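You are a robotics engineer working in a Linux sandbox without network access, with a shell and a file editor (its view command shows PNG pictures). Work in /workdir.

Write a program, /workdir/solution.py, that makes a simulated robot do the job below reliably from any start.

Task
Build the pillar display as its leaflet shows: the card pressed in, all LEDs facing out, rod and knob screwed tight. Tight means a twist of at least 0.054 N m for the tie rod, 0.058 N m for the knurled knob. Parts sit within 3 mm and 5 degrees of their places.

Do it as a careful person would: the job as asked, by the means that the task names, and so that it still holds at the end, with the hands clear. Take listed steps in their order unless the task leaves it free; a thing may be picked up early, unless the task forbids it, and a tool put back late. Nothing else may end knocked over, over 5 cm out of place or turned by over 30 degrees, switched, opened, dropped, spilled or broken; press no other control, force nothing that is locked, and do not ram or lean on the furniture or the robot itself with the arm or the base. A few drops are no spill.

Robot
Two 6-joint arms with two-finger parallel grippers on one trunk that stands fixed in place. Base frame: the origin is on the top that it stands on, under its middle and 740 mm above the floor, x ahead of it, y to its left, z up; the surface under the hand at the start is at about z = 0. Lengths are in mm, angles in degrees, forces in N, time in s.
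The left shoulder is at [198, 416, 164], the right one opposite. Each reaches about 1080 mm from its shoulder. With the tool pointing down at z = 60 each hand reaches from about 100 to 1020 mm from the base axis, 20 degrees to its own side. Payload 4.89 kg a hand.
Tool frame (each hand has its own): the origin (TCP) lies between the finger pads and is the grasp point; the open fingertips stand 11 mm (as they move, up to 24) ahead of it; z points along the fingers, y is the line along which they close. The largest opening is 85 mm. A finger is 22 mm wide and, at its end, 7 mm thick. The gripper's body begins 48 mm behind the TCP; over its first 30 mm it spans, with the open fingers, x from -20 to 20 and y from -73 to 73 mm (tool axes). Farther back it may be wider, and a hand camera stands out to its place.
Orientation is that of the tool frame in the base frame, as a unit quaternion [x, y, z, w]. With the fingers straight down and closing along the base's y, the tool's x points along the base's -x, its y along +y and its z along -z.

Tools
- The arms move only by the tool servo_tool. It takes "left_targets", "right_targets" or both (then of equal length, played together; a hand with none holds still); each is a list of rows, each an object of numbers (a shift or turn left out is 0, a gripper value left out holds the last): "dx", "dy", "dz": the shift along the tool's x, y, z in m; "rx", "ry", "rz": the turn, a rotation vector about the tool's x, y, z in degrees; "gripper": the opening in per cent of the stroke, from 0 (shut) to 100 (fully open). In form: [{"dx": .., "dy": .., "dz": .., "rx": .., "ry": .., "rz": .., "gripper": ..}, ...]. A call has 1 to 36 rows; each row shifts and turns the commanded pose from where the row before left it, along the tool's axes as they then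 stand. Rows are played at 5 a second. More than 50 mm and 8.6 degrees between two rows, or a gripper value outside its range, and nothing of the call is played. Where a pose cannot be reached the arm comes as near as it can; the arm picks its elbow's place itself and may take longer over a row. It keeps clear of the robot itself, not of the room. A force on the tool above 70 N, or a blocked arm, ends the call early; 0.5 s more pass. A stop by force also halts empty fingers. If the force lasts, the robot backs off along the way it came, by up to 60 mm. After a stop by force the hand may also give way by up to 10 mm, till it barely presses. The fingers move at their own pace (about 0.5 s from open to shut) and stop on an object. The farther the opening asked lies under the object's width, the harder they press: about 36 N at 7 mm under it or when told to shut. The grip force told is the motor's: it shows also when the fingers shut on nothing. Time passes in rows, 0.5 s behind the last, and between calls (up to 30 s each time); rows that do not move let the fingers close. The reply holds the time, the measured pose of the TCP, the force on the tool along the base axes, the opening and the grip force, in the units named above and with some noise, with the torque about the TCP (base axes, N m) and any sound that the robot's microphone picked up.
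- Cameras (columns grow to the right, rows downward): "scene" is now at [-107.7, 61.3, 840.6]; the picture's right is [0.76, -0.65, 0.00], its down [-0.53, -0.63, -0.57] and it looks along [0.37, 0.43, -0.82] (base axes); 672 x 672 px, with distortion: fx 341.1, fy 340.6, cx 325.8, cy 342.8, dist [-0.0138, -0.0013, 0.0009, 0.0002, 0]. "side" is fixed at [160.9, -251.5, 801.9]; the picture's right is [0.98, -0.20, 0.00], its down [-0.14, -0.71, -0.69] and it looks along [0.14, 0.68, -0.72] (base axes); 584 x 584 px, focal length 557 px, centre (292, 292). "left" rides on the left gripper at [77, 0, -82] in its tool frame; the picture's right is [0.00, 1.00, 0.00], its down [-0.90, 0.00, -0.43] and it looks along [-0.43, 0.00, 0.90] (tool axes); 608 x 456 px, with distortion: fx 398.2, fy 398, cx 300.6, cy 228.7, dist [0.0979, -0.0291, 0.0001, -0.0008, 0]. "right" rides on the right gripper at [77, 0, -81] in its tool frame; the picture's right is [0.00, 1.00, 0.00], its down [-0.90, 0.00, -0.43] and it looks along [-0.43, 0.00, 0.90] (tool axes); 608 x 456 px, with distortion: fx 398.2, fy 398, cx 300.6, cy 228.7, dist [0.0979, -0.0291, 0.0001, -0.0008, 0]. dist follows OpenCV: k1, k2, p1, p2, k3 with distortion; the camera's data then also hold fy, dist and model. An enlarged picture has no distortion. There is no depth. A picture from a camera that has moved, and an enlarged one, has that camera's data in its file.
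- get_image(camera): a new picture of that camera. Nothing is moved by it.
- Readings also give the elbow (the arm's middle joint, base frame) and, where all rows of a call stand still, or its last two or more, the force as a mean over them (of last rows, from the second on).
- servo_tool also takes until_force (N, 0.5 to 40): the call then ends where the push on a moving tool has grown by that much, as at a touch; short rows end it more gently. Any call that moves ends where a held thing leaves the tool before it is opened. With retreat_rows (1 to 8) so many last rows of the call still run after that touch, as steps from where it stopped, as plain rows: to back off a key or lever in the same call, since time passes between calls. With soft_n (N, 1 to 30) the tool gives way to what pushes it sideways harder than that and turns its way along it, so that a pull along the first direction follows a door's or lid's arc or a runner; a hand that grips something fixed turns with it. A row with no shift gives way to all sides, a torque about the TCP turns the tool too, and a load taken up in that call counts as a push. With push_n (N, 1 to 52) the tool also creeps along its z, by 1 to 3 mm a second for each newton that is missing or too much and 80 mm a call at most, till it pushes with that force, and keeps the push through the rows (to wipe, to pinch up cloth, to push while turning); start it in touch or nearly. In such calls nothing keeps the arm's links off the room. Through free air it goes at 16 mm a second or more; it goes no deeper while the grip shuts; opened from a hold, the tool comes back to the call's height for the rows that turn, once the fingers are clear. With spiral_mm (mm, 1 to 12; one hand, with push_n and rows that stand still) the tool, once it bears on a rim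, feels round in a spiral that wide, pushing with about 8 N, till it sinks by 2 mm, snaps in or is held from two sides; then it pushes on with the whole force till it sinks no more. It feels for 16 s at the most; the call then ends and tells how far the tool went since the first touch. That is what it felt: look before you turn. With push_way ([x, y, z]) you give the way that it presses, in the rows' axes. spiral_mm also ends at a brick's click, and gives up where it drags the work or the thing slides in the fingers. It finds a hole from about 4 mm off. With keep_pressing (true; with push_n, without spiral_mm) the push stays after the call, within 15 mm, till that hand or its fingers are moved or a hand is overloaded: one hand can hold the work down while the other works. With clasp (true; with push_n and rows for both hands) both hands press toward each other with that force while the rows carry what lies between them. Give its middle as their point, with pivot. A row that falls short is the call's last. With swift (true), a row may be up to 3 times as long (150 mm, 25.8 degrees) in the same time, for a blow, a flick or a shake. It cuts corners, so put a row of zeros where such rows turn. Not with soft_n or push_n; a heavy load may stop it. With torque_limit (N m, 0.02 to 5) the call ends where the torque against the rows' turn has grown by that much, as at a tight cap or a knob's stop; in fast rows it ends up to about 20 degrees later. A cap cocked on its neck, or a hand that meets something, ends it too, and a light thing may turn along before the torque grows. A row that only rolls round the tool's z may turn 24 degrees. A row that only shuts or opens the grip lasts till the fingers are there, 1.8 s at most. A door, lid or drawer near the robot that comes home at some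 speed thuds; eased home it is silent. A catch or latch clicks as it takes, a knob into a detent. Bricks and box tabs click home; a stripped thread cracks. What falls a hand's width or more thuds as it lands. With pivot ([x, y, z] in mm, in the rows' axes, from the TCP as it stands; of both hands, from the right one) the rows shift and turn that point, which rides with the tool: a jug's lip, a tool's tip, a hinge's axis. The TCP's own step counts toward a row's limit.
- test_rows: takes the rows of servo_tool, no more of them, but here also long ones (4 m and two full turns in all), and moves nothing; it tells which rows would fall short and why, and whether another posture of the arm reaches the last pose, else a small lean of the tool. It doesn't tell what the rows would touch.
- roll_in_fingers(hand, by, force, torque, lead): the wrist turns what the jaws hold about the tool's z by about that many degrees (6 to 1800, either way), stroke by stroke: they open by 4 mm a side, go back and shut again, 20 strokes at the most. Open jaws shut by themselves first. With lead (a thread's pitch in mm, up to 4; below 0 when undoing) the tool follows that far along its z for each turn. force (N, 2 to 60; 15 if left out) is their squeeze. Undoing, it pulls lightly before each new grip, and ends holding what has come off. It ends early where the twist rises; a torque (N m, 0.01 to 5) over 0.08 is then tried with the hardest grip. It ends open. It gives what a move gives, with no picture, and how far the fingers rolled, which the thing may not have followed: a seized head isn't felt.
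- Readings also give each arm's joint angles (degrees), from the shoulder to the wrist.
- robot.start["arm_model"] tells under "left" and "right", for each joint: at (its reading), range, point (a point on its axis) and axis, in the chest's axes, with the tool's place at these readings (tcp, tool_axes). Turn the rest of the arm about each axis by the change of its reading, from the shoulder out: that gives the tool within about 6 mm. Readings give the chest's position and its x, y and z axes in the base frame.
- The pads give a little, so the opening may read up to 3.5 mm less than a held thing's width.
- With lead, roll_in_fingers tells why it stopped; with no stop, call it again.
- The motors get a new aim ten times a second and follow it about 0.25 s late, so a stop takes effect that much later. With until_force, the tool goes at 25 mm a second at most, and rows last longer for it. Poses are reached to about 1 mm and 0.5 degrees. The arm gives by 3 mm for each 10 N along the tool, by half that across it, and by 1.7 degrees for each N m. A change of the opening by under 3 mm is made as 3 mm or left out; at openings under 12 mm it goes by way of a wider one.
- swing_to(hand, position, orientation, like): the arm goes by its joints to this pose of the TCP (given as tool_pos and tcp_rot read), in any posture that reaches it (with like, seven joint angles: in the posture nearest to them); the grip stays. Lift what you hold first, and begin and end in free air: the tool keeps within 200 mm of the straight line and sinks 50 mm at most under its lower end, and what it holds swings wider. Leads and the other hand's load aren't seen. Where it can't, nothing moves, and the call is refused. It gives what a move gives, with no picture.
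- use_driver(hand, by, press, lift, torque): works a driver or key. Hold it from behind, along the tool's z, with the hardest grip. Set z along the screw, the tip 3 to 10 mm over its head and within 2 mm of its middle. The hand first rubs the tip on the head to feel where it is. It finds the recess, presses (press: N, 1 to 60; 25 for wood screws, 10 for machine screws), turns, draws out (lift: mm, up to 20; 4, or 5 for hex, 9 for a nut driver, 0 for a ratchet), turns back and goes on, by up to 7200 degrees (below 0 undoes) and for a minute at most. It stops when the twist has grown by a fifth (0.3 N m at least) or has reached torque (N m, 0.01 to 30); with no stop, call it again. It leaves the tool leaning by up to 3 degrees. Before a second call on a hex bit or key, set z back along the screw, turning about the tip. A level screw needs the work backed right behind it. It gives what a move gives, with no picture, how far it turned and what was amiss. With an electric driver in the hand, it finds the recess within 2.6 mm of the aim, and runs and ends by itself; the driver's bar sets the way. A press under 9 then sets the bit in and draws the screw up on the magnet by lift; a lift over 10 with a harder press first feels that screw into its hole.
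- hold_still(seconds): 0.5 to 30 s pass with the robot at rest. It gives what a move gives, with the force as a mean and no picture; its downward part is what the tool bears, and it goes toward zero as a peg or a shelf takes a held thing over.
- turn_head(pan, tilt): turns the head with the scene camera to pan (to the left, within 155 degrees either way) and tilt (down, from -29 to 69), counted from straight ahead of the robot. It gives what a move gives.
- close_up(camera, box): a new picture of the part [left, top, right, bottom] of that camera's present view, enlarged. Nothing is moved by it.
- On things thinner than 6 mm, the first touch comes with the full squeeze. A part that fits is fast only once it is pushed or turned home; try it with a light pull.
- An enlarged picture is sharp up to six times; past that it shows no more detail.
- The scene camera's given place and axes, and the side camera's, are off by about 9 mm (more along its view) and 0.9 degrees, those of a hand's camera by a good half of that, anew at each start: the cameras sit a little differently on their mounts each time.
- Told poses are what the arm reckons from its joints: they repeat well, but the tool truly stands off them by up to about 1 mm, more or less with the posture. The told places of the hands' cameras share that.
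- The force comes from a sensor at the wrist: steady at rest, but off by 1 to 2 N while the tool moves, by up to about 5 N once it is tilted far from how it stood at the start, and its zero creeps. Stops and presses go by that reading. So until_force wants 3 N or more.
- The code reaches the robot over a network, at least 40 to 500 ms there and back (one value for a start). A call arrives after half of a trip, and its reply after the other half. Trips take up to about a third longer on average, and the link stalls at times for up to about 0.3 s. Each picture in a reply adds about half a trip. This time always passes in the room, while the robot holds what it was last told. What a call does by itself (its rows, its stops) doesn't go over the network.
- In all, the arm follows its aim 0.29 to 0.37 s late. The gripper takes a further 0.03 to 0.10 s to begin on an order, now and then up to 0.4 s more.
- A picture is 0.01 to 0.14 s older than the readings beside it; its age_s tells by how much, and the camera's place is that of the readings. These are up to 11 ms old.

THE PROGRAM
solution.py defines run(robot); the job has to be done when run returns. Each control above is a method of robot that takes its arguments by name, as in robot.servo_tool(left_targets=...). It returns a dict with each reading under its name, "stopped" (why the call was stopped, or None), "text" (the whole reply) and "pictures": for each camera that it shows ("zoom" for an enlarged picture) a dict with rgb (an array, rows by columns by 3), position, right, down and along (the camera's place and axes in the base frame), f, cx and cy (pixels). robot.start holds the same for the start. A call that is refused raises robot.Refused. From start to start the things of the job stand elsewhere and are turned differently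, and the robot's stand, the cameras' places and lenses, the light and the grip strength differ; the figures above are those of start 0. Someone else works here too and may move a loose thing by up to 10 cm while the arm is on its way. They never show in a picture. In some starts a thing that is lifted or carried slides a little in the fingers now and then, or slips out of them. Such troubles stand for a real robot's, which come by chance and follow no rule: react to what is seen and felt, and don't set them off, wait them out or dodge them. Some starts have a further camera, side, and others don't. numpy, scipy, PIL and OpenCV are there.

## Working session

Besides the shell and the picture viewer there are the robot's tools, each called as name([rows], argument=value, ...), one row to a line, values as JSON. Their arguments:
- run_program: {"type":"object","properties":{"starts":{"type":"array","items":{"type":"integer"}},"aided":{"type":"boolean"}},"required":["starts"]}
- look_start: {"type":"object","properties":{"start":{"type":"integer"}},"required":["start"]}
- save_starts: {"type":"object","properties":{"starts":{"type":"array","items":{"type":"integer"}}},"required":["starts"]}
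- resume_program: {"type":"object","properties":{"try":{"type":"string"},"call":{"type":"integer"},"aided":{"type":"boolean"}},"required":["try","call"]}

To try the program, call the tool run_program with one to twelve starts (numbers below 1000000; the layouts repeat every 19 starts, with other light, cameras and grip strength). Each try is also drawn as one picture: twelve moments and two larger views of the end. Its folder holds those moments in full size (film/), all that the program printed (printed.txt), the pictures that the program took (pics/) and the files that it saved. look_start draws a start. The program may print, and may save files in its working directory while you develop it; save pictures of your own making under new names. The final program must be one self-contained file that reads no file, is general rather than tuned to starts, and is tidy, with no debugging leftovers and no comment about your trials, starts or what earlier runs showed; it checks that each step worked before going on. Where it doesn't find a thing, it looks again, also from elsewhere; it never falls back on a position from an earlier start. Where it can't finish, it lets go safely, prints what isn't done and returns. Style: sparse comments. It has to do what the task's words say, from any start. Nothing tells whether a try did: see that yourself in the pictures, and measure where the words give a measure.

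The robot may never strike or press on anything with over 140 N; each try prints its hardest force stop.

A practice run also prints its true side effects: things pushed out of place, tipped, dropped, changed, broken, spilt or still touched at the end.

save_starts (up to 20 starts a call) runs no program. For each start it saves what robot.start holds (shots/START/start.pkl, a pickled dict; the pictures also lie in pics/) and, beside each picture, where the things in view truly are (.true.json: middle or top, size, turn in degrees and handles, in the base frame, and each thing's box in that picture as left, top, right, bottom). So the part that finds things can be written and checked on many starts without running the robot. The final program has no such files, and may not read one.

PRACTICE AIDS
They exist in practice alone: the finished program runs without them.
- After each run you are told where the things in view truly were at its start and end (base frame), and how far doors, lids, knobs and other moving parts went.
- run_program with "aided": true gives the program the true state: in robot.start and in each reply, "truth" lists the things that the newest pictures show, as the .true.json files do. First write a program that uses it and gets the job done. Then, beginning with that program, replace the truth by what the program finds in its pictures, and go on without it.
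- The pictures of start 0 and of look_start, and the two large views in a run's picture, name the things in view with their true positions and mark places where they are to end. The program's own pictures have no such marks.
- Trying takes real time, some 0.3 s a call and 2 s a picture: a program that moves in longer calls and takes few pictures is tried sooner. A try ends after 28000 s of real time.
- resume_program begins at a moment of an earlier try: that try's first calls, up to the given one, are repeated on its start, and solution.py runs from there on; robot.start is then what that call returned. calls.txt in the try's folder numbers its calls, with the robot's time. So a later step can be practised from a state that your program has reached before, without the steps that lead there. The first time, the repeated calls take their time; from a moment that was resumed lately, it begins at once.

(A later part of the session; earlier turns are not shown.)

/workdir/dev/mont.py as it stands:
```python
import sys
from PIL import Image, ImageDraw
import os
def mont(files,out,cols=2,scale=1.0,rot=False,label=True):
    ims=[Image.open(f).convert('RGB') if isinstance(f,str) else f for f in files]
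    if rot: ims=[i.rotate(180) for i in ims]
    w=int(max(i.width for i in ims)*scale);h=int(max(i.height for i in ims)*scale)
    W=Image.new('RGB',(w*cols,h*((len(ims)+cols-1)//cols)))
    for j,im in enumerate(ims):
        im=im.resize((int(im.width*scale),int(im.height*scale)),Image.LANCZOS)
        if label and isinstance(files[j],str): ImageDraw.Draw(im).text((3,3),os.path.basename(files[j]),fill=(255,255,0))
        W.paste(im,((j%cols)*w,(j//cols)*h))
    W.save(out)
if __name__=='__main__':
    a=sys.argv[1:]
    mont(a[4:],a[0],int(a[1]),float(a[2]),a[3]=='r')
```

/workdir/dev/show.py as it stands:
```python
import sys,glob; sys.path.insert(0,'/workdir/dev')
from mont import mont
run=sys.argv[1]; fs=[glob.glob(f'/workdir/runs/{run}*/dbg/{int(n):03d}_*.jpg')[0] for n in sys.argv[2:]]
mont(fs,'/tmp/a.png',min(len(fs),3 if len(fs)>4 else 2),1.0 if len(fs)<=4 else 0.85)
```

View /workdir/runs/054_start128/film.png

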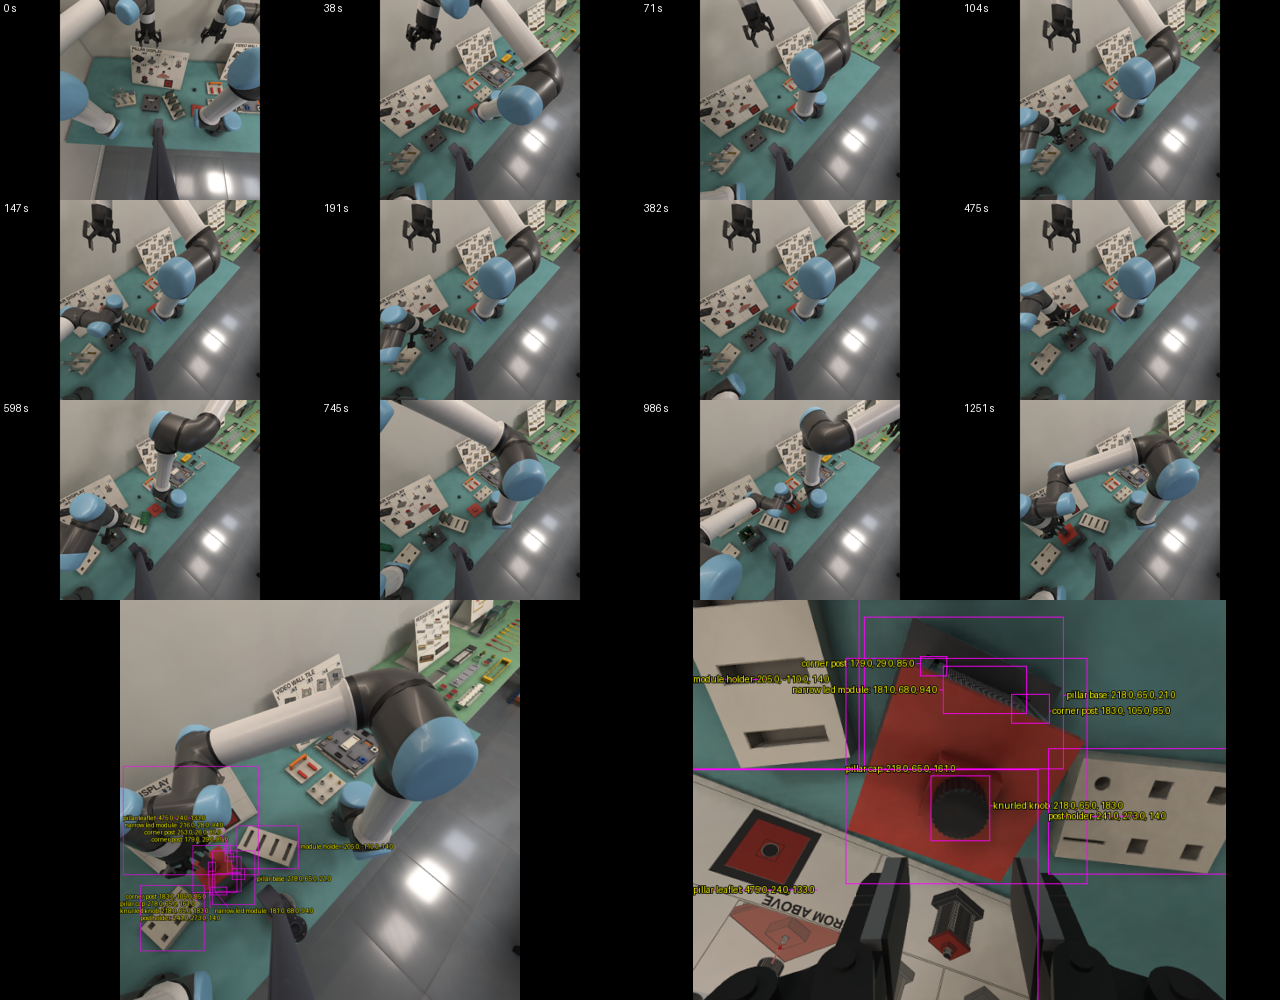

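```bash
cd /workdir; cat src/c_plan.py
```

```text
# ---------------------------------------------------------------- choosing grasps

SPARE, LOOSE = 18.0, 8.0  # the opening over a part's width when taking it and when letting go
FIRST_TURN = range(0, 151, 15)  # the steps of the turn that starts a thread


class Grasp:
    """Where the tool is in a part's frame."""

    def __init__(self, yaw, tilt, height, width, aside=0.0, cost=0.0, y=0.0):
        self.G = shift(0, y, height) @ turn(z=yaw) @ shift(aside) @ DOWN @ turn(y=tilt) @ shift(z=-PAD)
        self.width, self.edgewise = width, width > 35
        self.cost = cost + (tilt / 15) ** 2 + abs(aside) / 10


def above(floor, tilt):
    """The grasp's height at which the lower corner of a tilted finger is at floor."""
    t = math.radians(abs(tilt))
    return floor + 12.5 * math.cos(t) + 11 * math.sin(t)


def grasps(kind, to_seat=True):
    halves, quarters, eighths = (0, 180), range(0, 360, 90), range(0, 360, 45)
    if kind == 'card':
        return [Grasp(a, t, h, 7, math.copysign(s, t), (h - 46) / 4 + s / 3) for a in halves
                for t in (0, 8, -8, 16, -16, 22, -22, 32, -32) for h in (46, 52) for s in (0, 9)]
    if kind == 'rod':
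        return [Grasp(a, 0, 108, 12) for a in eighths]
    if kind == 'post':
        return [Grasp(a, t, 121, 15) for a in quarters for t in (0, 15, -15, 28, -28, 42)]
    if kind == 'module':
        return [Grasp(a, t, 106, 13, math.copysign(s, t), 3 * (t > 0), 0.5) for a in halves
                for t in (-16, -22, 22, -32, 32, -42, 42) for s in (4, 10)]
    if kind == 'cap':
        return [Grasp(a, t, above(13.5, t), 34) for a in quarters for t in (0, 14, -14, 28, -28, 42, -42)]
    if kind == 'knob':
        return [Grasp(a, t, above(2, t), 28) for a in eighths for t in ((0,) if to_seat else (0, 20, -20, 38, -38))]
    return [Grasp(a, t, above(35.5, t), 9, y=17) for a in halves for t in (0, 15, -15, 30, -30, 42)]


def slanted_grasps(kind, across):
    """Grasps for a part that lies or leans, closing along its y or, if across, along its x.

    The fingers come slantwise over its top end and may have to stop short of what it lies on.
    """
    width, half, heights = {
        'card': ((7, 20, (48, 40)), (40, 3.5, (44, 36, 24))), 'rod': ((12, 6, (108, 90, 70, 45)),) * 2,
        'post': ((15, 7.5, (121, 100, 80, 60, 35)),) * 2, 'module': ((13, 33, (104, 85)), (66, 6.5, (100, 80, 60, 40))),
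        'cap': ((34, 17, (30,)),) * 2, 'knob': ((28, 14, (19, 9, -2)),) * 2}[kind][across]
    found, tilts = [], (25, 35, 45, 55, 65, 78, 90, 115, 135, 155)
    for yaw, tilt, (rank, height) in itertools.product((0, 180), tilts, enumerate(heights)):
        cos, sin = np.abs(turn(z=tilt)[:2, 0])
        short = (fingertip(width) - PAD) * sin + 11 * cos - half + 0.6
        over = SHAPES[kind].height - height if tilt < 90 else height
        if over * cos > 55 and over * sin < 45:
            continue
        for aside, s in itertools.product({max(short, 0, half - 14), max(0, half - 14), max(short, half - 3)}, (1, -1)):
            found.append(Grasp(yaw + 90 * across, s * tilt, height, width, s * aside, 3 * rank + aside / 2))
    return found


def table_seats(spots, rests):
    return [flat(*spot, a) @ rest for spot in spots for a in range(0, 360, 45) for rest in rests]


def stroke_of(part, parent):
    """How far a part is lowered into its place on a parent, or on the table."""
    return 0 if parent is None else STROKE[part.kind] if parent.kind == 'base' else 24


class Option:
    """An arm and a grasp that take a part to a seat on a parent, or to a place on the table."""

    def __init__(self, cost, part, arm, grasp, parent, seat):
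        self.cost, self.part, self.arm, self.grasp, self.parent, self.seat = cost, part, arm, grasp, parent, seat
        self.stroke = stroke_of(part, parent)
        self.rim = self.stroke - 1  # the least height at which the part has stood beside its seat

    @property
    def target(self):
        return self.seat if self.parent is None else self.parent.T @ self.seat


def rises(top):
    return sorted({0, 15, 30, 45, 60, top})


def crowding(room):
    return np.where(room < 0, np.inf, np.maximum(8 - room, 0) ** 2 / 12)


def cheapest(options):
    return min(filter(None, options), key=lambda o: o.cost, default=None)


class Planner:
    def __init__(self, world):
        self.world = world

    def rate(self, arm, strokes, opening, ignore=(), load=None):
        """The cost of each stroke (a list of poses); infinite where it cannot be made."""
        T = np.array(strokes)
        config, cost = arm.config(T), np.full(len(T), np.inf)
        low, high = self.world.swing(arm, ignore)
        live = (config[..., 0].min(1) >= low) & (config[..., 0].max(1) <= high)
        room = np.full(len(T), np.inf)
        for some in np.array_split(T, [1], axis=1):
            if live.any() and some.size:
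                rooms = self.world.room(arm, some[live], opening, ignore, load).reshape(live.sum(), -1)
                room[live] = np.minimum(room[live], rooms.min(1))
                live &= room >= 0
        reach, roll = config[live, 0, 1], config[live, 0, 5]
        cost[live] = crowding(room[live]) + (roll / 2.2) ** 2 + np.maximum(np.abs(reach - 450) - 200, 0) / 60
        for S in self.world.shunned[arm]:
            cost += 8 * (norm((T - S)[..., :3, :] * (200, 200, 200, 1)).max(-1) < 25).any(1)
        return cost

    def seating(self, part, arm, grasp, parent, seats, extra=0.0):
        """The best of the seats for a part in this grasp, or None."""
        frame, stroke = np.eye(4) if parent is None else parent.T, stroke_of(part, parent)
        G = inv(part.local) if part.parent is arm else grasp.G
        strokes = [[raised(frame @ S @ G, h) for h in rises(stroke + HOVER)] for S in seats]
        if part.shape.rounds and parent and parent.kind == 'base':
            strokes = [poses + [frame @ S @ turn(z=-a) @ G for a in FIRST_TURN] for poses, S in zip(strokes, seats)]
        costs = extra + self.rate(arm, strokes, grasp.width + LOOSE, [part])
        if costs.min() < np.inf:
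            under, load = [part, parent] + (self.world.on(parent) if parent else []), part_balls(part.shape, inv(G))
            costs += crowding(self.world.room(arm, [s[2] for s in strokes], grasp.width, under, load))
        if costs.min() < np.inf:
            return Option(costs.min(), part, arm, grasp, parent, seats[costs.argmin()])

    def picks(self, part, *sets):
        """The ways to take a part by any of these sets of grasps, as (cost, arm, grasp), the cheapest first."""
        found, top = [], stroke_of(part, part.parent) + part.sunk + HOVER
        sets = [[g for g in choices if abs((part.T @ g.G)[2, 1]) < 0.7] for choices in sets]
        for arm, choices in itertools.product(self.world.arms, filter(None, sets)):
            def rate(heights, opening):
                return self.rate(arm, [[part.drawn(g.G, h) for h in heights] for g in choices], opening, [part])
            opening = min(choices[0].width + SPARE, 85)
            costs = rate(rises(top), opening)
            choices, costs = [g for g, c in zip(choices, costs) if c < np.inf], costs[costs < np.inf]
            if choices and part.astray:
                costs += rate([1], choices[0].width)
            if choices and part.parent is None:
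                costs += 8 * np.isinf(rate((85, 110, 140), opening))
            found += [(c + g.cost + 4 * (not arm.calibrated), arm, g) for c, g in zip(costs, choices) if c < np.inf]
        return sorted(found, key=lambda pick: pick[0])

    def all_picks(self, part):
        sets = [grasps(part.kind, False)] if part.upright else []
        return self.picks(part, *sets, *[slanted_grasps(part.kind, across) for across in (0, 1) if part.astray])

    def best(self, part, picks, parent, seats, extra=0.0):
        """The best way to take a part by one of the picks and bring it to one of the seats, or None."""
        best = None
        for cost, arm, grasp in picks:
            if best and cost + 0.5 >= best.cost:
                break
            best = cheapest([best, self.seating(part, arm, grasp, parent, seats, cost + extra)])
        return best

    def inset(self, T):
        """How near a place is to a shoulder; what stands there is in the way, so it goes first and comes last."""
        return max(0.0, 330 - min(norm(T[:2, 3] - arm.foot[:2]) for arm in self.world.arms))

    def open_seats(self, part, base):
        """The base, its free seats for a part, and what each costs."""
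        taken = [t.local[:3, 3] for t in self.world.on(base, part.kind)]
        seats = [S @ turn(z=a) for S in SEATS[part.kind] if all(norm(S[:3, 3] - p) > 10 for p in taken)
                 for a in TURNS[part.kind]]
        extra = np.array([self.inset(base.T @ S) / 5 for S in seats])
        return base, seats, extra - extra.min()

    def to_base(self, part, base):
        if part.upright:
            return self.best(part, self.picks(part, grasps(part.kind)), *self.open_seats(part, base))

    def next_move(self, kind, base):
        """The best way to bring a part of this kind to the base, or None."""
        parts = [t for t in self.world.things if t.kind == kind and t.parent is not base]
        parts = [t for t in parts if t.astray] or parts
        for part in sorted(parts, key=lambda t: (t.parent is not None, -self.inset(t.T), t.T[0, 3])):
            option = self.to_base(part, base)
            if option:
                return option

    def relay(self, part, spots, onward, rests=(np.eye(4),)):
        """A way to set a part down at one of the spots, from where onward finds a way on."""
        kept = part.local
        picks = [pick for pick in self.all_picks(part) if any((rest @ pick[2].G)[2, 2] < -0.3 for rest in rests)]
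        for spot in spots:
            seats = table_seats([spot], rests)
            while seats and (option := self.best(part, picks, None, seats)):
                part.local = option.seat
                good, part.local = onward(), kept
                if good:
                    return option
                seats = [S for S in seats if S is not option.seat]

    def rescue(self, part, base, spots):
        """A way to bring a stray part, turned round if need be, to the base, its holder or upright onto the table."""
        kept, kind, (parent, seat) = part.local, part.kind, part.home
        ways = [kept] + [kept @ turn(z=180)] * (kind == 'card')
        ways += [kept @ end_for_end(part)] if kind in ('post', 'module') and kept[2, 2] < 0.5 else []
        for part.local in ways:
            picks = self.all_picks(part)
            option = picks and (
                kind in ('card', 'post') and self.best(part, picks, *self.open_seats(part, base))
                or parent and self.best(part, picks, parent, [seat @ turn(z=a) for a in TURNS[kind]])
                or kind not in ('card', 'rod') and self.relay(part, spots, lambda: self.to_base(part, base)))
            if option:
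                return option
        part.local = kept

    def behind(self, part, bearing):
        """Places for the shut fingers from which to push a stray part on a bearing, as (arm, pose), the best first."""
        poses, costs, way = [], [], turn(z=bearing)[:3, 0]
        for f in (0.5, 0.3, 0.7, 0.1, 0.9)[:5 if part.shape.height > 100 else 3]:
            x, y, z = apply(part.T, (0, 0, f * part.shape.height))
            for yaw, tilt, side in itertools.product(range(0, 360, 45), (0, 20, -20, 38, -38), (0, 20, -20)):
                T = flat(x, y, bearing + yaw, max(z - 2, 1.5)) @ DOWN @ turn(x=side) @ turn(y=tilt)
                if (way @ T[:3, :2] * T[2, :2]).max() < 0.08:  # the lowest corner leads, so as not to ride up
                    poses.append(T @ shift(11 * np.sign(tilt), -7 * np.sign(side), -fingertip(0)))
                    costs.append((abs(tilt) + abs(side)) / 10 + 30 * abs(f - 0.5) + 2 * (yaw % 90 > 0))
        poses, backs = np.array(poses), np.outer(np.arange(110), way)
        tips = carried(poses, hand_balls(0)[hand_balls(0)[:, 2] > 0])[:, None]
        gaps = box_distances(tips[..., :3] - backs[:, None], *part.solid) - tips[..., 3]
        poses[:, :3, 3] -= backs[(gaps.min(-1) > 2).argmax(1)]
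        strokes = [[raised(T, h) for h in (0, 15, 40)] for T in poses]
        found = [(cost + 4 * (not arm.calibrated), arm, T) for arm in self.world.arms
                 for cost, T in zip(costs + self.rate(arm, strokes, 0), poses) if cost < np.inf]
        return [place[1:] for place in sorted(found, key=lambda place: place[0])[:20]]

    def pushes(self, part, visited):
        """Ways to push a stray part into the open, as (arm, tool pose, offset), the best first."""
        skin = apply(part.T, lattice(*np.linspace(*part.shape.bounds, 7).T))
        solids = self.world.solids([part]) + [(shift(*arm.foot), box(90, 90, 0, 200)[None]) for arm in self.world.arms]
        solids.append((np.eye(4), np.array([box(10, 3000, 0, 200), box(110, 75, 0, 200)])))

        def room(offset):
            return min(box_distances(skin + offset, T, boxes).min() for T, boxes in solids)
        ways, places = [], {}
        for distance, bearing in itertools.product((25, 50, 85, 130), range(0, 360, 20)):
            offset = distance * turn(z=bearing)[:3, 0]
            if (min(room(f * offset) for f in (0.2, 0.4, 0.6, 0.8, 1)) > min(room(0), 4) - 1.5
                    and all(norm(part.T[:3, 3] + offset - T[:3, 3]) > 15 for T in visited)):
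                ways.append((0.25 * distance - min(room(offset), 45), bearing, offset))
        for _, bearing, offset in sorted(ways, key=lambda way: way[0]):
            if bearing not in places:
                places[bearing] = self.behind(part, bearing)
            for arm, T in places[bearing]:
                stroke = [shift(*f * offset) @ T for f in (1, 0.25, 0.5, 0.75)] + [shift(*offset + 40 * UP) @ T]
                if self.rate(arm, [stroke], 0, [part])[0] < np.inf:
                    yield arm, T, offset
                    break

    def drag(self, thing, offset):
        """A way to slide the base by its card slot, or the rack by a module, or None."""
        riders = self.world.on(thing)
        goal = shift(*offset) @ thing.T
        rim = np.array([e[0] + f * (e[1] - e[0]) for e in thing.shape.edges[:4] for f in np.arange(0, 1, 0.1)])
        rim = np.c_[rim[:, :2], np.full(len(rim), 9.0), np.full(len(rim), 1.0)]
        before, after = (self.world.ball_room(np.c_[apply(T, rim[:, :3]), rim[:, 3]][None], [thing] + riders)[0]
                         for T in (thing.T, goal))
        if after < min(before, 6) or (thing.kind == 'base' and riders):
            return None
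        handles = [thing] if thing.kind == 'base' else sorted(riders, key=lambda t: self.inset(t.T))
        for handle in handles:
            choices, options = grasps(handle.kind), []
            for arm in self.world.arms:
                here = [handle.T @ g.G for g in choices]
                costs = self.rate(arm, [[T, raised(T, 36)] for T in here], choices[0].width + SPARE, [handle])
                kept, thing.local = thing.local, goal
                costs += self.rate(arm, [[shift(*offset, h) @ T for h in (0, 36)] for T in here],
                                   choices[0].width + LOOSE, [handle])
                thing.local = kept
                costs += 4 * (not arm.calibrated)
                options += [Option(c + g.cost, handle, arm, g, None, shift(*offset) @ handle.T)
                            for c, g in zip(costs, choices) if c < np.inf]
            if options:
                return cheapest(options)

    def rehearse(self, base, kinds):
        """How many parts of these kinds can be brought to the base in turn; a part on the table may be relayed."""
        things, arms = self.world.things, self.world.arms
        kept, count = ([(t.parent, t.local) for t in things], [arm.T for arm in arms]), 0
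        self.world.margin += 3
        for kind in kinds:
            if kind in ('cap', 'knob'):
                ghost = Thing(kind, base.T @ SEATS[kind][0])
                option = self.to_base(ghost, base)
                ghost = [t for t in things if t.kind == kind]
            else:
                option = self.next_move(kind, base)
                ghost = [option.part] if option else []
            if option is None:
                break
            for part in ghost:
                part.attach(base, option.target)
            option.arm.T, count = option.target @ option.grasp.G, count + 1
        self.world.margin -= 3
        for thing, (parent, local) in zip(things, kept[0]):
            thing.parent, thing.local = parent, local
        for arm, T in zip(arms, kept[1]):
            arm.T = T
        return count

    def make_room(self, base, rack, kinds):
        """The least offsets of the rack and the base with which the arms get at all seats and parts."""
        foot = min((arm.foot for arm in self.world.arms), key=lambda p: norm(base.T[:3, 3] - p))
        along = rack.T[:2, 1] * np.sign(rack.T[:2, 1] @ (rack.T[:3, 3] - foot)[:2])
        bearing = math.degrees(math.atan2(*(base.T[:3, 3] - foot)[1::-1]))
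        outward = [d * turn(z=bearing + a)[:2, 0] for d in (15, 30, 44) for a in (0, 35, -35, 65, -65)]
        still = [np.zeros(2)]
        pairs = itertools.product(still + [d * along for d in range(15, 106, 15) if self.drag(rack, d * along)],
                                  still + outward)
        kept, best = (rack.local, base.local), (-1, None)
        for pair in sorted(pairs, key=lambda p: norm(p[0]) + 2.5 * norm(p[1])):
            rack.local, base.local = shift(*pair[0]) @ kept[0], kept[1]
            if pair[1].any() and not self.drag(base, pair[1]):
                continue
            base.local = shift(*pair[1]) @ kept[1]
            best = max(best, (self.rehearse(base, kinds), pair), key=lambda b: b[0])
            if best[0] == len(kinds):
                break
        rack.local, base.local = kept
        return best[1]
```

```bash
cd /workdir; grep -v " spot \| cal \| orient " runs/054_start129/log.txt | awk '/choose cap/{f=1} f' | grep -v " over " | cut -c1-120 | sed -E 's/ +/ /g' | awk '{printf "%s | ", $0; if ($2!="touch" && $2!="turned") print ""}' | cut -c1-220
```

```text
864 choose cap left 0.3 base [ 0. 0. 148.] 34 0 | 
872 look cap 0.86 n=158 s=0.89 [ 0.06 0.06 -0.36 0. 0. 0.02] #87 | 
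877 pin cap 0.00 [-0.32 0.01 0.2 0.11 -0.04 -0.03] n=157 s=0.86 [-0.32 0.01 0.2 0.11 -0.04 -0.03] #88 | 
884 seize cap False 34.0 [ 0.07 0.55 -0.74 0.07 -0.01 -0.04] [-0.59 -0.86 1.39] | 
886 hand cap 1 [-0.12 0.01 0.09 -0.04 0.06 -0.12] n=138 s=0.00 [0. 0. 0. 0. 0. 0.] #89 | 
893 look base 0.77 n=376 s=0.80 [-0.55 -0.37 0.12 0. 0. 0.02] #90 | 
893 hand cap 1 [ 0.01 -0.04 -0.02 -0.09 -0. -0.01] n=138 s=0.00 [0. 0. 0. 0. 0. 0.] #91 | 
903 touch cap True [ 0.22 -0.48 -0.71 0.02 0.07 0.18] [-0.6 -1.2 1.8]  | 903 there base n=94 s=0.80 [ 0.24 0.19 0.02 -0.05 -0.02 0.22] #92 | 
907 seated cap n=137 s=0.94 [ 0.1 -0.11 -0.67 0.05 -0.03 0.15] #93 | 
907 choose knob left 3.6 base [ 0. 0. 174.] 28 0 | 
915 look knob 0.93 n=130 s=0.94 [-2.41 12.9 0. 0. 0. 0. ] #94 | 
920 pin knob 0.00 [-0.76 -0.36 0.56 0.66 -0.2 0. ] n=138 s=0.92 [-0.76 -0.36 0.56 0.66 -0.2 0. ] #95 | 
927 seize knob False 27.5 [-0.43 -0.13 0.05 0.17 -0.03 -0.23] [-0.26 -0.7 0.75] | 
929 hand knob 1 [ 0. -0.01 -0.63 0. 0. 0. ] n=93 s=0.00 [0. 0. 0. 0. 0. 0.] #96 | 
935 look base 0.79 n=267 s=0.82 [-0.66 0.1 -0.45 0. 0. 0.05] #97 | 
935 hand knob 1 [-0.01 0.01 0.16 -0. -0. 0. ] n=94 s=0.00 [0. 0. 0. 0. 0. 0.] #98 | 
944 touch knob True [ 0.02 0.52 9.43 0.04 -0.25 0.18] [-0.1 -1.2 1.3]  | 944 there base n=140 s=0.88 [ 0.94 -0.05 -0.32 0.11 -0.15 0.11] #99 | 
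951 turned 8.7 [-0.46 -0.98 0.5 ] | 954 pull 0.26 0.47 | 
966 touch knob True [ 1.93 -0. 9.53 -0.1 -0.03 -0.15] [-0.8 -0.9 1.1]  | 971 turned 8.2 [2.96 1.44 0.3 ] | 974 pull -1.4 -1.44 | 
986 touch knob True [-1.96 0.13 9.33 0.02 -0.02 0.1 ] [-0.3 -0.6 2.1]  | 992 turned 9.5 [ 0.11 -0.66 3.51] | 995 pull 0.94 0.8799999999999999 | 
1007 touch knob True [-1.11 1.54 9.53 0.13 -0.01 -0.06] [-0.4 -0.4 1.2]  | 1013 turned 9.4 [ 0.36 -0.61 3.65] | 1016 pull 1.0 0.85 | 
1028 touch knob True [-1.19 -2. 9.03 -0.21 -0.04 0.1 ] [-0.4 0.1 0.6]  | 1034 turned 7.7 [ 4.73 -5.93 0.81] | 1037 pull -2.71 -2.7399999999999998 | 
1049 touch knob True [1.11 1.76 9.33 0.23 0.23 0.01] [-0.3 -0.3 2.1]  | 1054 turned 8.3 [-0.39 0.48 -0.09] | 1058 pull 0.27 0.18000000000000002 | 
1070 touch knob True [-0.04 -1.15 8.43 0.14 -0.12 0.01] [-1.6 -0.9 1.2]  | 1075 turned 7.8 [ 1.81 -4.19 0.48] | 1078 pull -0.73 -0.9299999999999999 | 
1090 touch knob True [ 4.2 0.01 9.33 -0.09 -0.14 -0.15] [ 0.1 -0.7 0.8]  | 1096 turned 9.4 [ 0.55 -0.5 3.84] | 1099 pull 0.95 0.72 | 
1111 touch knob True [-4.16 -0.22 9.53 -0. 0.21 0.01] [-0.2 -0.3 2.4]  | 1117 turned 9.3 [ 0.75 -1.15 3.66] | 1120 pull 1.0 0.74 | 
1132 touch knob True [ 3.21 2.57 9.43 -0.09 -0.14 0.18] [-0.4 -1. 1.3]  | 1138 turned 9.1 [0.92 0.71 3.45] | 1141 pull 1.1 0.81 | 
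1153 touch knob True [-3.04 1.73 9.23 0.11 0.22 0.01] [-0.5 -0.6 2. ]  | 1159 turned 9.3 [ 0.06 -0.63 3.41] | 1162 pull 0.79 0.6900000000000001 | 
1174 touch knob True [-2.87 -2.22 9.23 -0.1 -0.03 0.18] [-0.3 -0.3 1.2]  | 1180 turned 9.2 [-0.01 -0.36 2.94] | 1183 pull 0.52 0.94 | 
1195 touch knob True [ 2.8 -1.42 9.13 -0.21 -0.04 0.18] [-0.8 -0.3 1.2]  | 1200 turned 9.4 [ 0.39 -0.45 3.29] | 1204 pull 0.58 1.1 | 
1216 touch knob True [ 1.37 3.45 8.93 0.13 -0.01 -0.15] [-0.3 -0.4 1.6]  | 1221 turned 9.0 [-0.32 -0.32 3.63] | 1225 pull 0.75 0.75 | 
1237 touch knob True [-0.87 -3.51 9.03 0.14 -0.12 -0.06] [-0.5 -1. 0.8]  | 1242 turned 9.2 [-0.12 -0.82 2.92] | 1246 pull 0.36 0.6699999999999999 | 
1258 touch knob True [-1.02 3.75 9.03 -0.12 0.2 0.42] [ 0.1 -0.7 1. ]  | 1263 turned 9.0 [ 0.51 -0.51 3.6 ] | 1266 pull 1.11 0.9700000000000001 | 
1278 touch knob True [ 1.09 -3.04 9.03 0.12 0.11 -0.22] [-0.3 -0.3 1.5]  | 1284 turned 9.0 [-0.36 -1.09 3.4 ] | 1287 pull 0.59 0.7999999999999999 | 
1298 trouble the knob does not go in | 
1300 look base 0.82 n=266 s=0.84 [ 0.09 -0.3 -0.03 0. 0. 0.05] #100 | 
1300 hand knob 1 [ 0. 0. 0.36 0. -0. -0. ] n=93 s=0.00 [0. 0. 0. 0. 0. 0.] #101 | 
1310 touch knob True [-0.68 -0.83 5.37 -0.11 0.09 -0.04] [-0.4 -1.7 1.7]  | 1310 there base n=141 s=0.93 [ 0.93 0.24 -0.79 0.13 -0.16 0.04] #102 | 
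1316 turned 5.4 [ 0.76 -8.75 3.7 ] | 1320 pull 0.79 4.609999999999999 | 
1386 roll None 900.0 [270.5 589.1 203.6] None -2.4167685345580177 | 
1449 roll None 900.0 [270.1 589.3 201.1] None -2.413572859266443 | 
1484 roll the twist at the wrist rose to the torque asked for 223.0 [270.5 589.4 200.7] None -0.4711076310178995 | 
1497 roll the twist at the wrist rose to the torque asked for 0.0 [270.6 589.4 200.8] None -0.6147019871926732 | 
```

```bash
cd /workdir; grep -v " spot \| cal \| orient " runs/054_start131/log.txt | awk '/choose rod/{exit} /choose card/{f=1} f' | grep -v " over " | cut -c1-110 | sed -E 's/ +/ /g; s/\[ /[/g; s/(\.[0-9])[0-9]+/\1/g; s/n=[0-9]+ s=0.0 \[0. 0. 0. 0. 0. 0.\]//' | awk '{ if ($2=="touch") printf "\n%s %s %s %s %s | ", $1,$2,$5,$6,$7; else if ($2=="card") printf "c%s %s %s | ",$3,$4,$5; else if ($2=="pull") printf "p %s | ",$4; else printf "\n%s", $0}' | cut -c1-200 | head -130
```

```text
125 choose card left 2.9 base [0. 17. 36.] 7 22
134 look holder 0.8 n=77 s=0.9 [0.0 0.2 0.1 0. 0. -0.0] #9
140 pin card 0.0 [0.2 1.0 -0.1 0.3 0.0 0.0] n=134 s=0.8 [0.2 0.9 -0.1 0.3 0.0 0.0] #1
146 seize card False 7.2 [0.2 0.8 -0.5 -0.1 -0.1 -0.0] [-2.1 0.9 0.2]
148 hand card 1 [0.1 -0.0 0.6 0. -0.1 0. ]  #11
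155 look base 0.8 n=203 s=0.9 [0.0 0.1 0.2 0. 0. 0.0] #12
155 hand card 1 [-0.3 0.0 -6.8 0. 0.4 0. ]  #13
157 hand card 2 [-1.2 0.0 -6.3 0. 1.2 0. ]  #14
166 touch [1.0 -0.0 6.8 | 
166 there base n=105 s=0.8 [0.3 0.2 0.2 -0.0 -0.1 0.0] #15c15 6.4 None | p 0.5 | 
176 touch [2.0 -0.2 6.0 | c15 5.9 None | p 0.2 | 
185 touch [-1.6 -0.0 5.9 | c15 5.9 None | p 1.2 | 
196 touch [-0.7 1.0 5.3 | c15 5.2 None | p 0.8 | 
205 touch [-0.5 -0.3 4.7 | c15 4.8 None | p 1.4 | 
216 touch [0.3 0.8 4.2 | c15 3.7 None | c24 2.3 None | p 0.7 | 
225 trouble the card has slid in the fingers
231 look holder 0.9 n=72 s=0.9 [0.4 0.0 -0.2 0. 0. 0.2] #16
231 hand card 1 [1.0 -0.0 1.3 -0. -1.0 -0. ]  #17
234 hand card 2 [0.8 -0.0 1.0 -0. -0.7 0. ]  #18
242 touch [-0.3 0.8 28.5 | 
242 there holder n=22 s=0.8 [-0.2 0.3 0.4 -0.0 -0.0 0.0] #19
248 touch [2.7 -0.5 21.1 | 
253 touch [-2.3 0. 22.5 | 
258 touch [0.0 0.4 21.9 | 
263 touch [-0.8 0.1 21.8 | 
269 touch [1.0 0.8 20.9 | 
274 touch [1.3 -0.3 21.1 | 
279 touch [3.4 0.0 19.9 | 
285 touch [-3.0 0.0 22.0 | 
291 touch [2.8 1.3 20.1 | 
297 touch [-3.0 1.8 21.9 | 
302 touch [-2.5 -0.0 21.6 | 
308 touch [2.9 -1.2 19.9 | 
313 touch [1.0 0.8 23.3 | 
320 touch [-1.3 -1.0 21.3 | 
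325 touch [-0.7 1.1 23.0 | 
331 touch [0.6 -0.6 28.2 | 
335 trouble the card does not go in
338 look holder 0.9 n=71 s=0.9 [0.5 1.3 0.2 0. 0. 0.5] #20
338 hand card 1 [0.4 -0. -0.2 -0. -0.4 0. ]  #21
346 touch [0.7 0.2 27.3 | 
346 there holder n=22 s=0.8 [-0.4 -0.1 -0.0 0. -0.0 -0.0] #22
352 touch [1.9 -0.2 19.1 | 
357 touch [-1.5 -0.0 20.4 | 
362 touch [-1.9 0.9 26.7 | 
368 touch [0.1 -0.3 19.5 | 
372 touch [0.8 1. 27.0 | 
378 touch [1.3 -0.5 18.9 | 
383 touch [2.9 0.0 26.4 | 
390 touch [-3.2 0.0 20.5 | 
395 touch [2.5 1.9 27.4 | 
401 touch [-2.9 2.4 27.8 | 
406 touch [-2.5 -0.9 20.1 | 
412 touch [3.3 -1.5 17.6 | 
417 touch [1.5 1.5 26.8 | 
424 touch [-1.3 -1.5 19.2 | 
431 touch [-1.0 1.6 27.4 | 
436 touch [1.5 -1.8 18.2 | 
441 trouble the card does not go in
444 look holder 0.9 n=72 s=0.9 [0.2 -0.2 -0.1 0. 0. -0.3] #23
444 hand card 1 [0.2 -0.0 0.7 -0. -0.4 0. ]  #24
452 touch [0.0 -0.3 27.4 | 
452 there holder n=22 s=0.8 [-0.6 -0.4 0.2 -0.0 -0.0 0. ] #25
457 touch [2.5 0.1 27.2 | 
462 touch [-1.5 0.1 27.2 | 
467 touch [-1.2 2.3 28.5 | 
473 touch [-0.2 -1.2 19.9 | 
479 touch [0.5 0.4 19.1 | 
485 touch [1.2 -0.5 18.8 | 
490 touch [3.5 0.4 17.7 | 
496 touch [-2.6 0.0 20.9 | 
502 touch [2.6 1.4 18. | 
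508 touch [-2.3 2.7 27.5 | 
513 touch [-2.6 -1.6 28.3 | 
518 touch [2.7 -2.0 28.2 | 
524 touch [1.0 3.5 28.0 | 
529 touch [-1.3 -3.0 28.4 | 
534 touch [-0.9 3.8 28.1 | 
540 touch [1.3 -3.4 28.1 | 
544 trouble the card does not go in
547 look holder 0.9 n=72 s=0.9 [-0.0 1.1 0.2 0. 0. 0.8] #26
547 hand card 1 [-0.6 -0.0 1.1 0. 0.4 0. ]  #27
555 touch [0.5 0.2 27.3 | 
555 there holder n=22 s=0.8 [-0.6 0.2 0.0 -0. -0.0 -0.0] #28
560 touch [1.7 -0.1 18.9 | 
567 touch [-1.7 -0.0 20.3 | 
572 touch [-0.7 0.5 23.3 | 
577 touch [-0.8 -0.0 19.6 | 
582 touch [0.1 1.1 27.0 | 
589 touch [1.1 -0.6 18.8 | 
595 touch [4.5 0.1 16.9 | 
600 touch [-3.4 0.0 20.8 | 
606 touch [2.1 1.6 27.4 | 
611 touch [-2.6 2.5 28.3 | 
616 touch [-2.5 -2.1 28.3 | 
622 touch [2.8 -0.7 17.4 | 
629 touch [1.7 1.3 26.8 | 
634 touch [-0.4 -3.6 28.2 | 
640 touch [-1.1 3.4 28.0 | 
645 touch [1.3 -3.1 28.0 | 
649 trouble the card does not go in
652 look holder 0.9 n=72 s=0.9 [0.1 0.6 -0.0 0. 0. 0.1] #29
652 hand card 1 [-0.5 -0.0 1.0 0. 0.4 0. ]  #30
661 touch [-0.5 0.4 32.8 | 
661 there holder n=23 s=0.8 [-0.8 0.0 0.3 -0.0 -0.0 0.0] #31
669 touch [2.2 0.0 23.3 | 
674 touch [-2.0 0.3 25.4 | 
679 touch [-0.3 0.5 24.5 | 
684 touch [-0.4 -0.5 24.7 | 
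690 touch [0.9 0.7 23.7 | 
695 touch [0.8 0.1 23.6 | 
700 touch [4.0 -0.0 22.0 | 
705 touch [-3.3 0.1 25.9 | 
710 touch [1.6 0.5 28.1 | 
716 touch [-1.9 3.3 32.5 | 
721 touch [-2.5 -1.9 33.4 | 
726 touch [2.4 -2.3 33.1 | 
732 touch [1.2 3.1 33.1 | 
737 touch [-0.8 -2.5 33.0 | 
742 touch [-0.5 3.6 32.9 | 
748 touch [0.6 -3.4 33.0 | 
752 trouble the card does not go in
755 look holder 0.9 n=72 s=0.9 [-0.2 0.7 0.1 0. 0. 0.5 ] #32
755 hand card 1 [0.3 -0.0 -3.8 -0. -0.4 -0. ]  #33
757 hand card 2 [0.4 -0.0 -3.8 -0. -0.5 -0. ]  #34
765 touch [0.0 0.1 26.7 | 
765 there holder n=22 s=0.8 [-0.7 0.2 -0.1 0.0 -0.0 -0.0] #35
771 touch [2.1 0.4 27.2 | 
776 touch [-1.0 -0.0 19.9 | 
```

```bash
cd /workdir; grep -v " spot \| cal \| orient " runs/054_start131/log.txt | awk '/choose rod/{exit} $1>=840' | grep -v " over " | cut -c1-110 | sed -E 's/ +/ /g; s/\[ /[/g; s/(\.[0-9])[0-9]+/\1/g; s/n=[0-9]+ s=0.0 \[0. 0. 0. 0. 0. 0.\]//' | tail -28; python3 dev/show.py 054_start131 11 13 15 17 18 19 24 30 34
```

```text
887 touch card True [-0.4 1.1 26.9 0.2 0.0 -0.0] [-0.7 -0.1 -0.7] 
893 touch card True [-1.0 -0.8 18.9 0.2 -0.0 -0.1 ] [0.3 -0.8 -1. ] 
898 touch card True [1.1 0.5 26.4 -0.6 -0.1 -0.0] [-1.2 0. -1.3] 
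903 touch card True [1.1 -0.5 17.4 0.1 -0.0 -0.0] [-0.6 -0.7 -1.1] 
909 touch card True [3.7 0.0 15.4 0.1 -0.0 -0.0] [-1. -0.3 -1.2] 
916 seated card n=132 s=0.6 [1.5 -0.3 0.3 -0.0 0.0 0.3] #39
929 follow base 0.7 [0.7 -2.1 -0.5 0. 0. 0.1]
929 follow rack 0.9 [2.0 0.7 0.2 0. 0. -0.1 ]
929 follow knob 0.6 [11.0 9.9 0. 0. 0. 0. ]
929 far card [472. 191.] 0.4 0.4 0.4 #40
955 near card 0.4 #41
955 found card None True 0 [474.1 212.5 26.3 50.5 43.9 -87.5] 
955 choose card right 12.0 base [0. 17. 36.] 7 25
993 eye right 5 [1.4 -3.6 -0.1 -0.3 0.2 0.0 -0.6 3.6 -0.1 -0.1] 0.1
993 eye right 5 [1.4 -3.5 -0.2 -0.3 0.2 0.0 0. -0.0 -0.2 0. ] 0.1
993 eye right 5 [1.4 -3.5 -0.3 -0.3 0.2 0.0 -0. -0. -0.2 -0.0] 0.1
1004 pin2 card 0.3 [0.0 0.1 0.1 -0.2 -0.6 0.8 ] n=136 s=0.8 [-0.5 0.2 -0.6 0. 0. 0. ] 
1010 seize card False 7.2 [0.3 0.3 0.2 0.1 0.1 0.1] [-0.1 1.6 2.9]
1019 look base 0.9 n=211 s=0.9 [-0.5 -0.1 0.0 0. 0. 0.0] #48
1019 hand card 1 [0.3 -0. -1.7 -0. -0.0 -0. ]  #49
1022 hand card 2 [0.3 -0. -1.4 -0. 0.0 -0. ]  #50
1030 touch card True [0.1 0.2 8.2 0.0 -0.0 -0.1] [0.2 0. 2.9] 
1030 there base n=119 s=0.9 [0.2 -0.2 0.1 0.0 -0.1 -0.0] #51
1032 card 15 8.2 None [-0.1 0.1 2.6]
1035 pull 2.3 0.2
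1040 touch card True [1.2 0.4 6.8 0.0 0.0 0.3] [-0.3 -0.5 2.5] 
1042 card 15 3.2 snap [-0.9 0.7 3.9]
1045 card 3.1 [-1.4 0.6 3.8]
```

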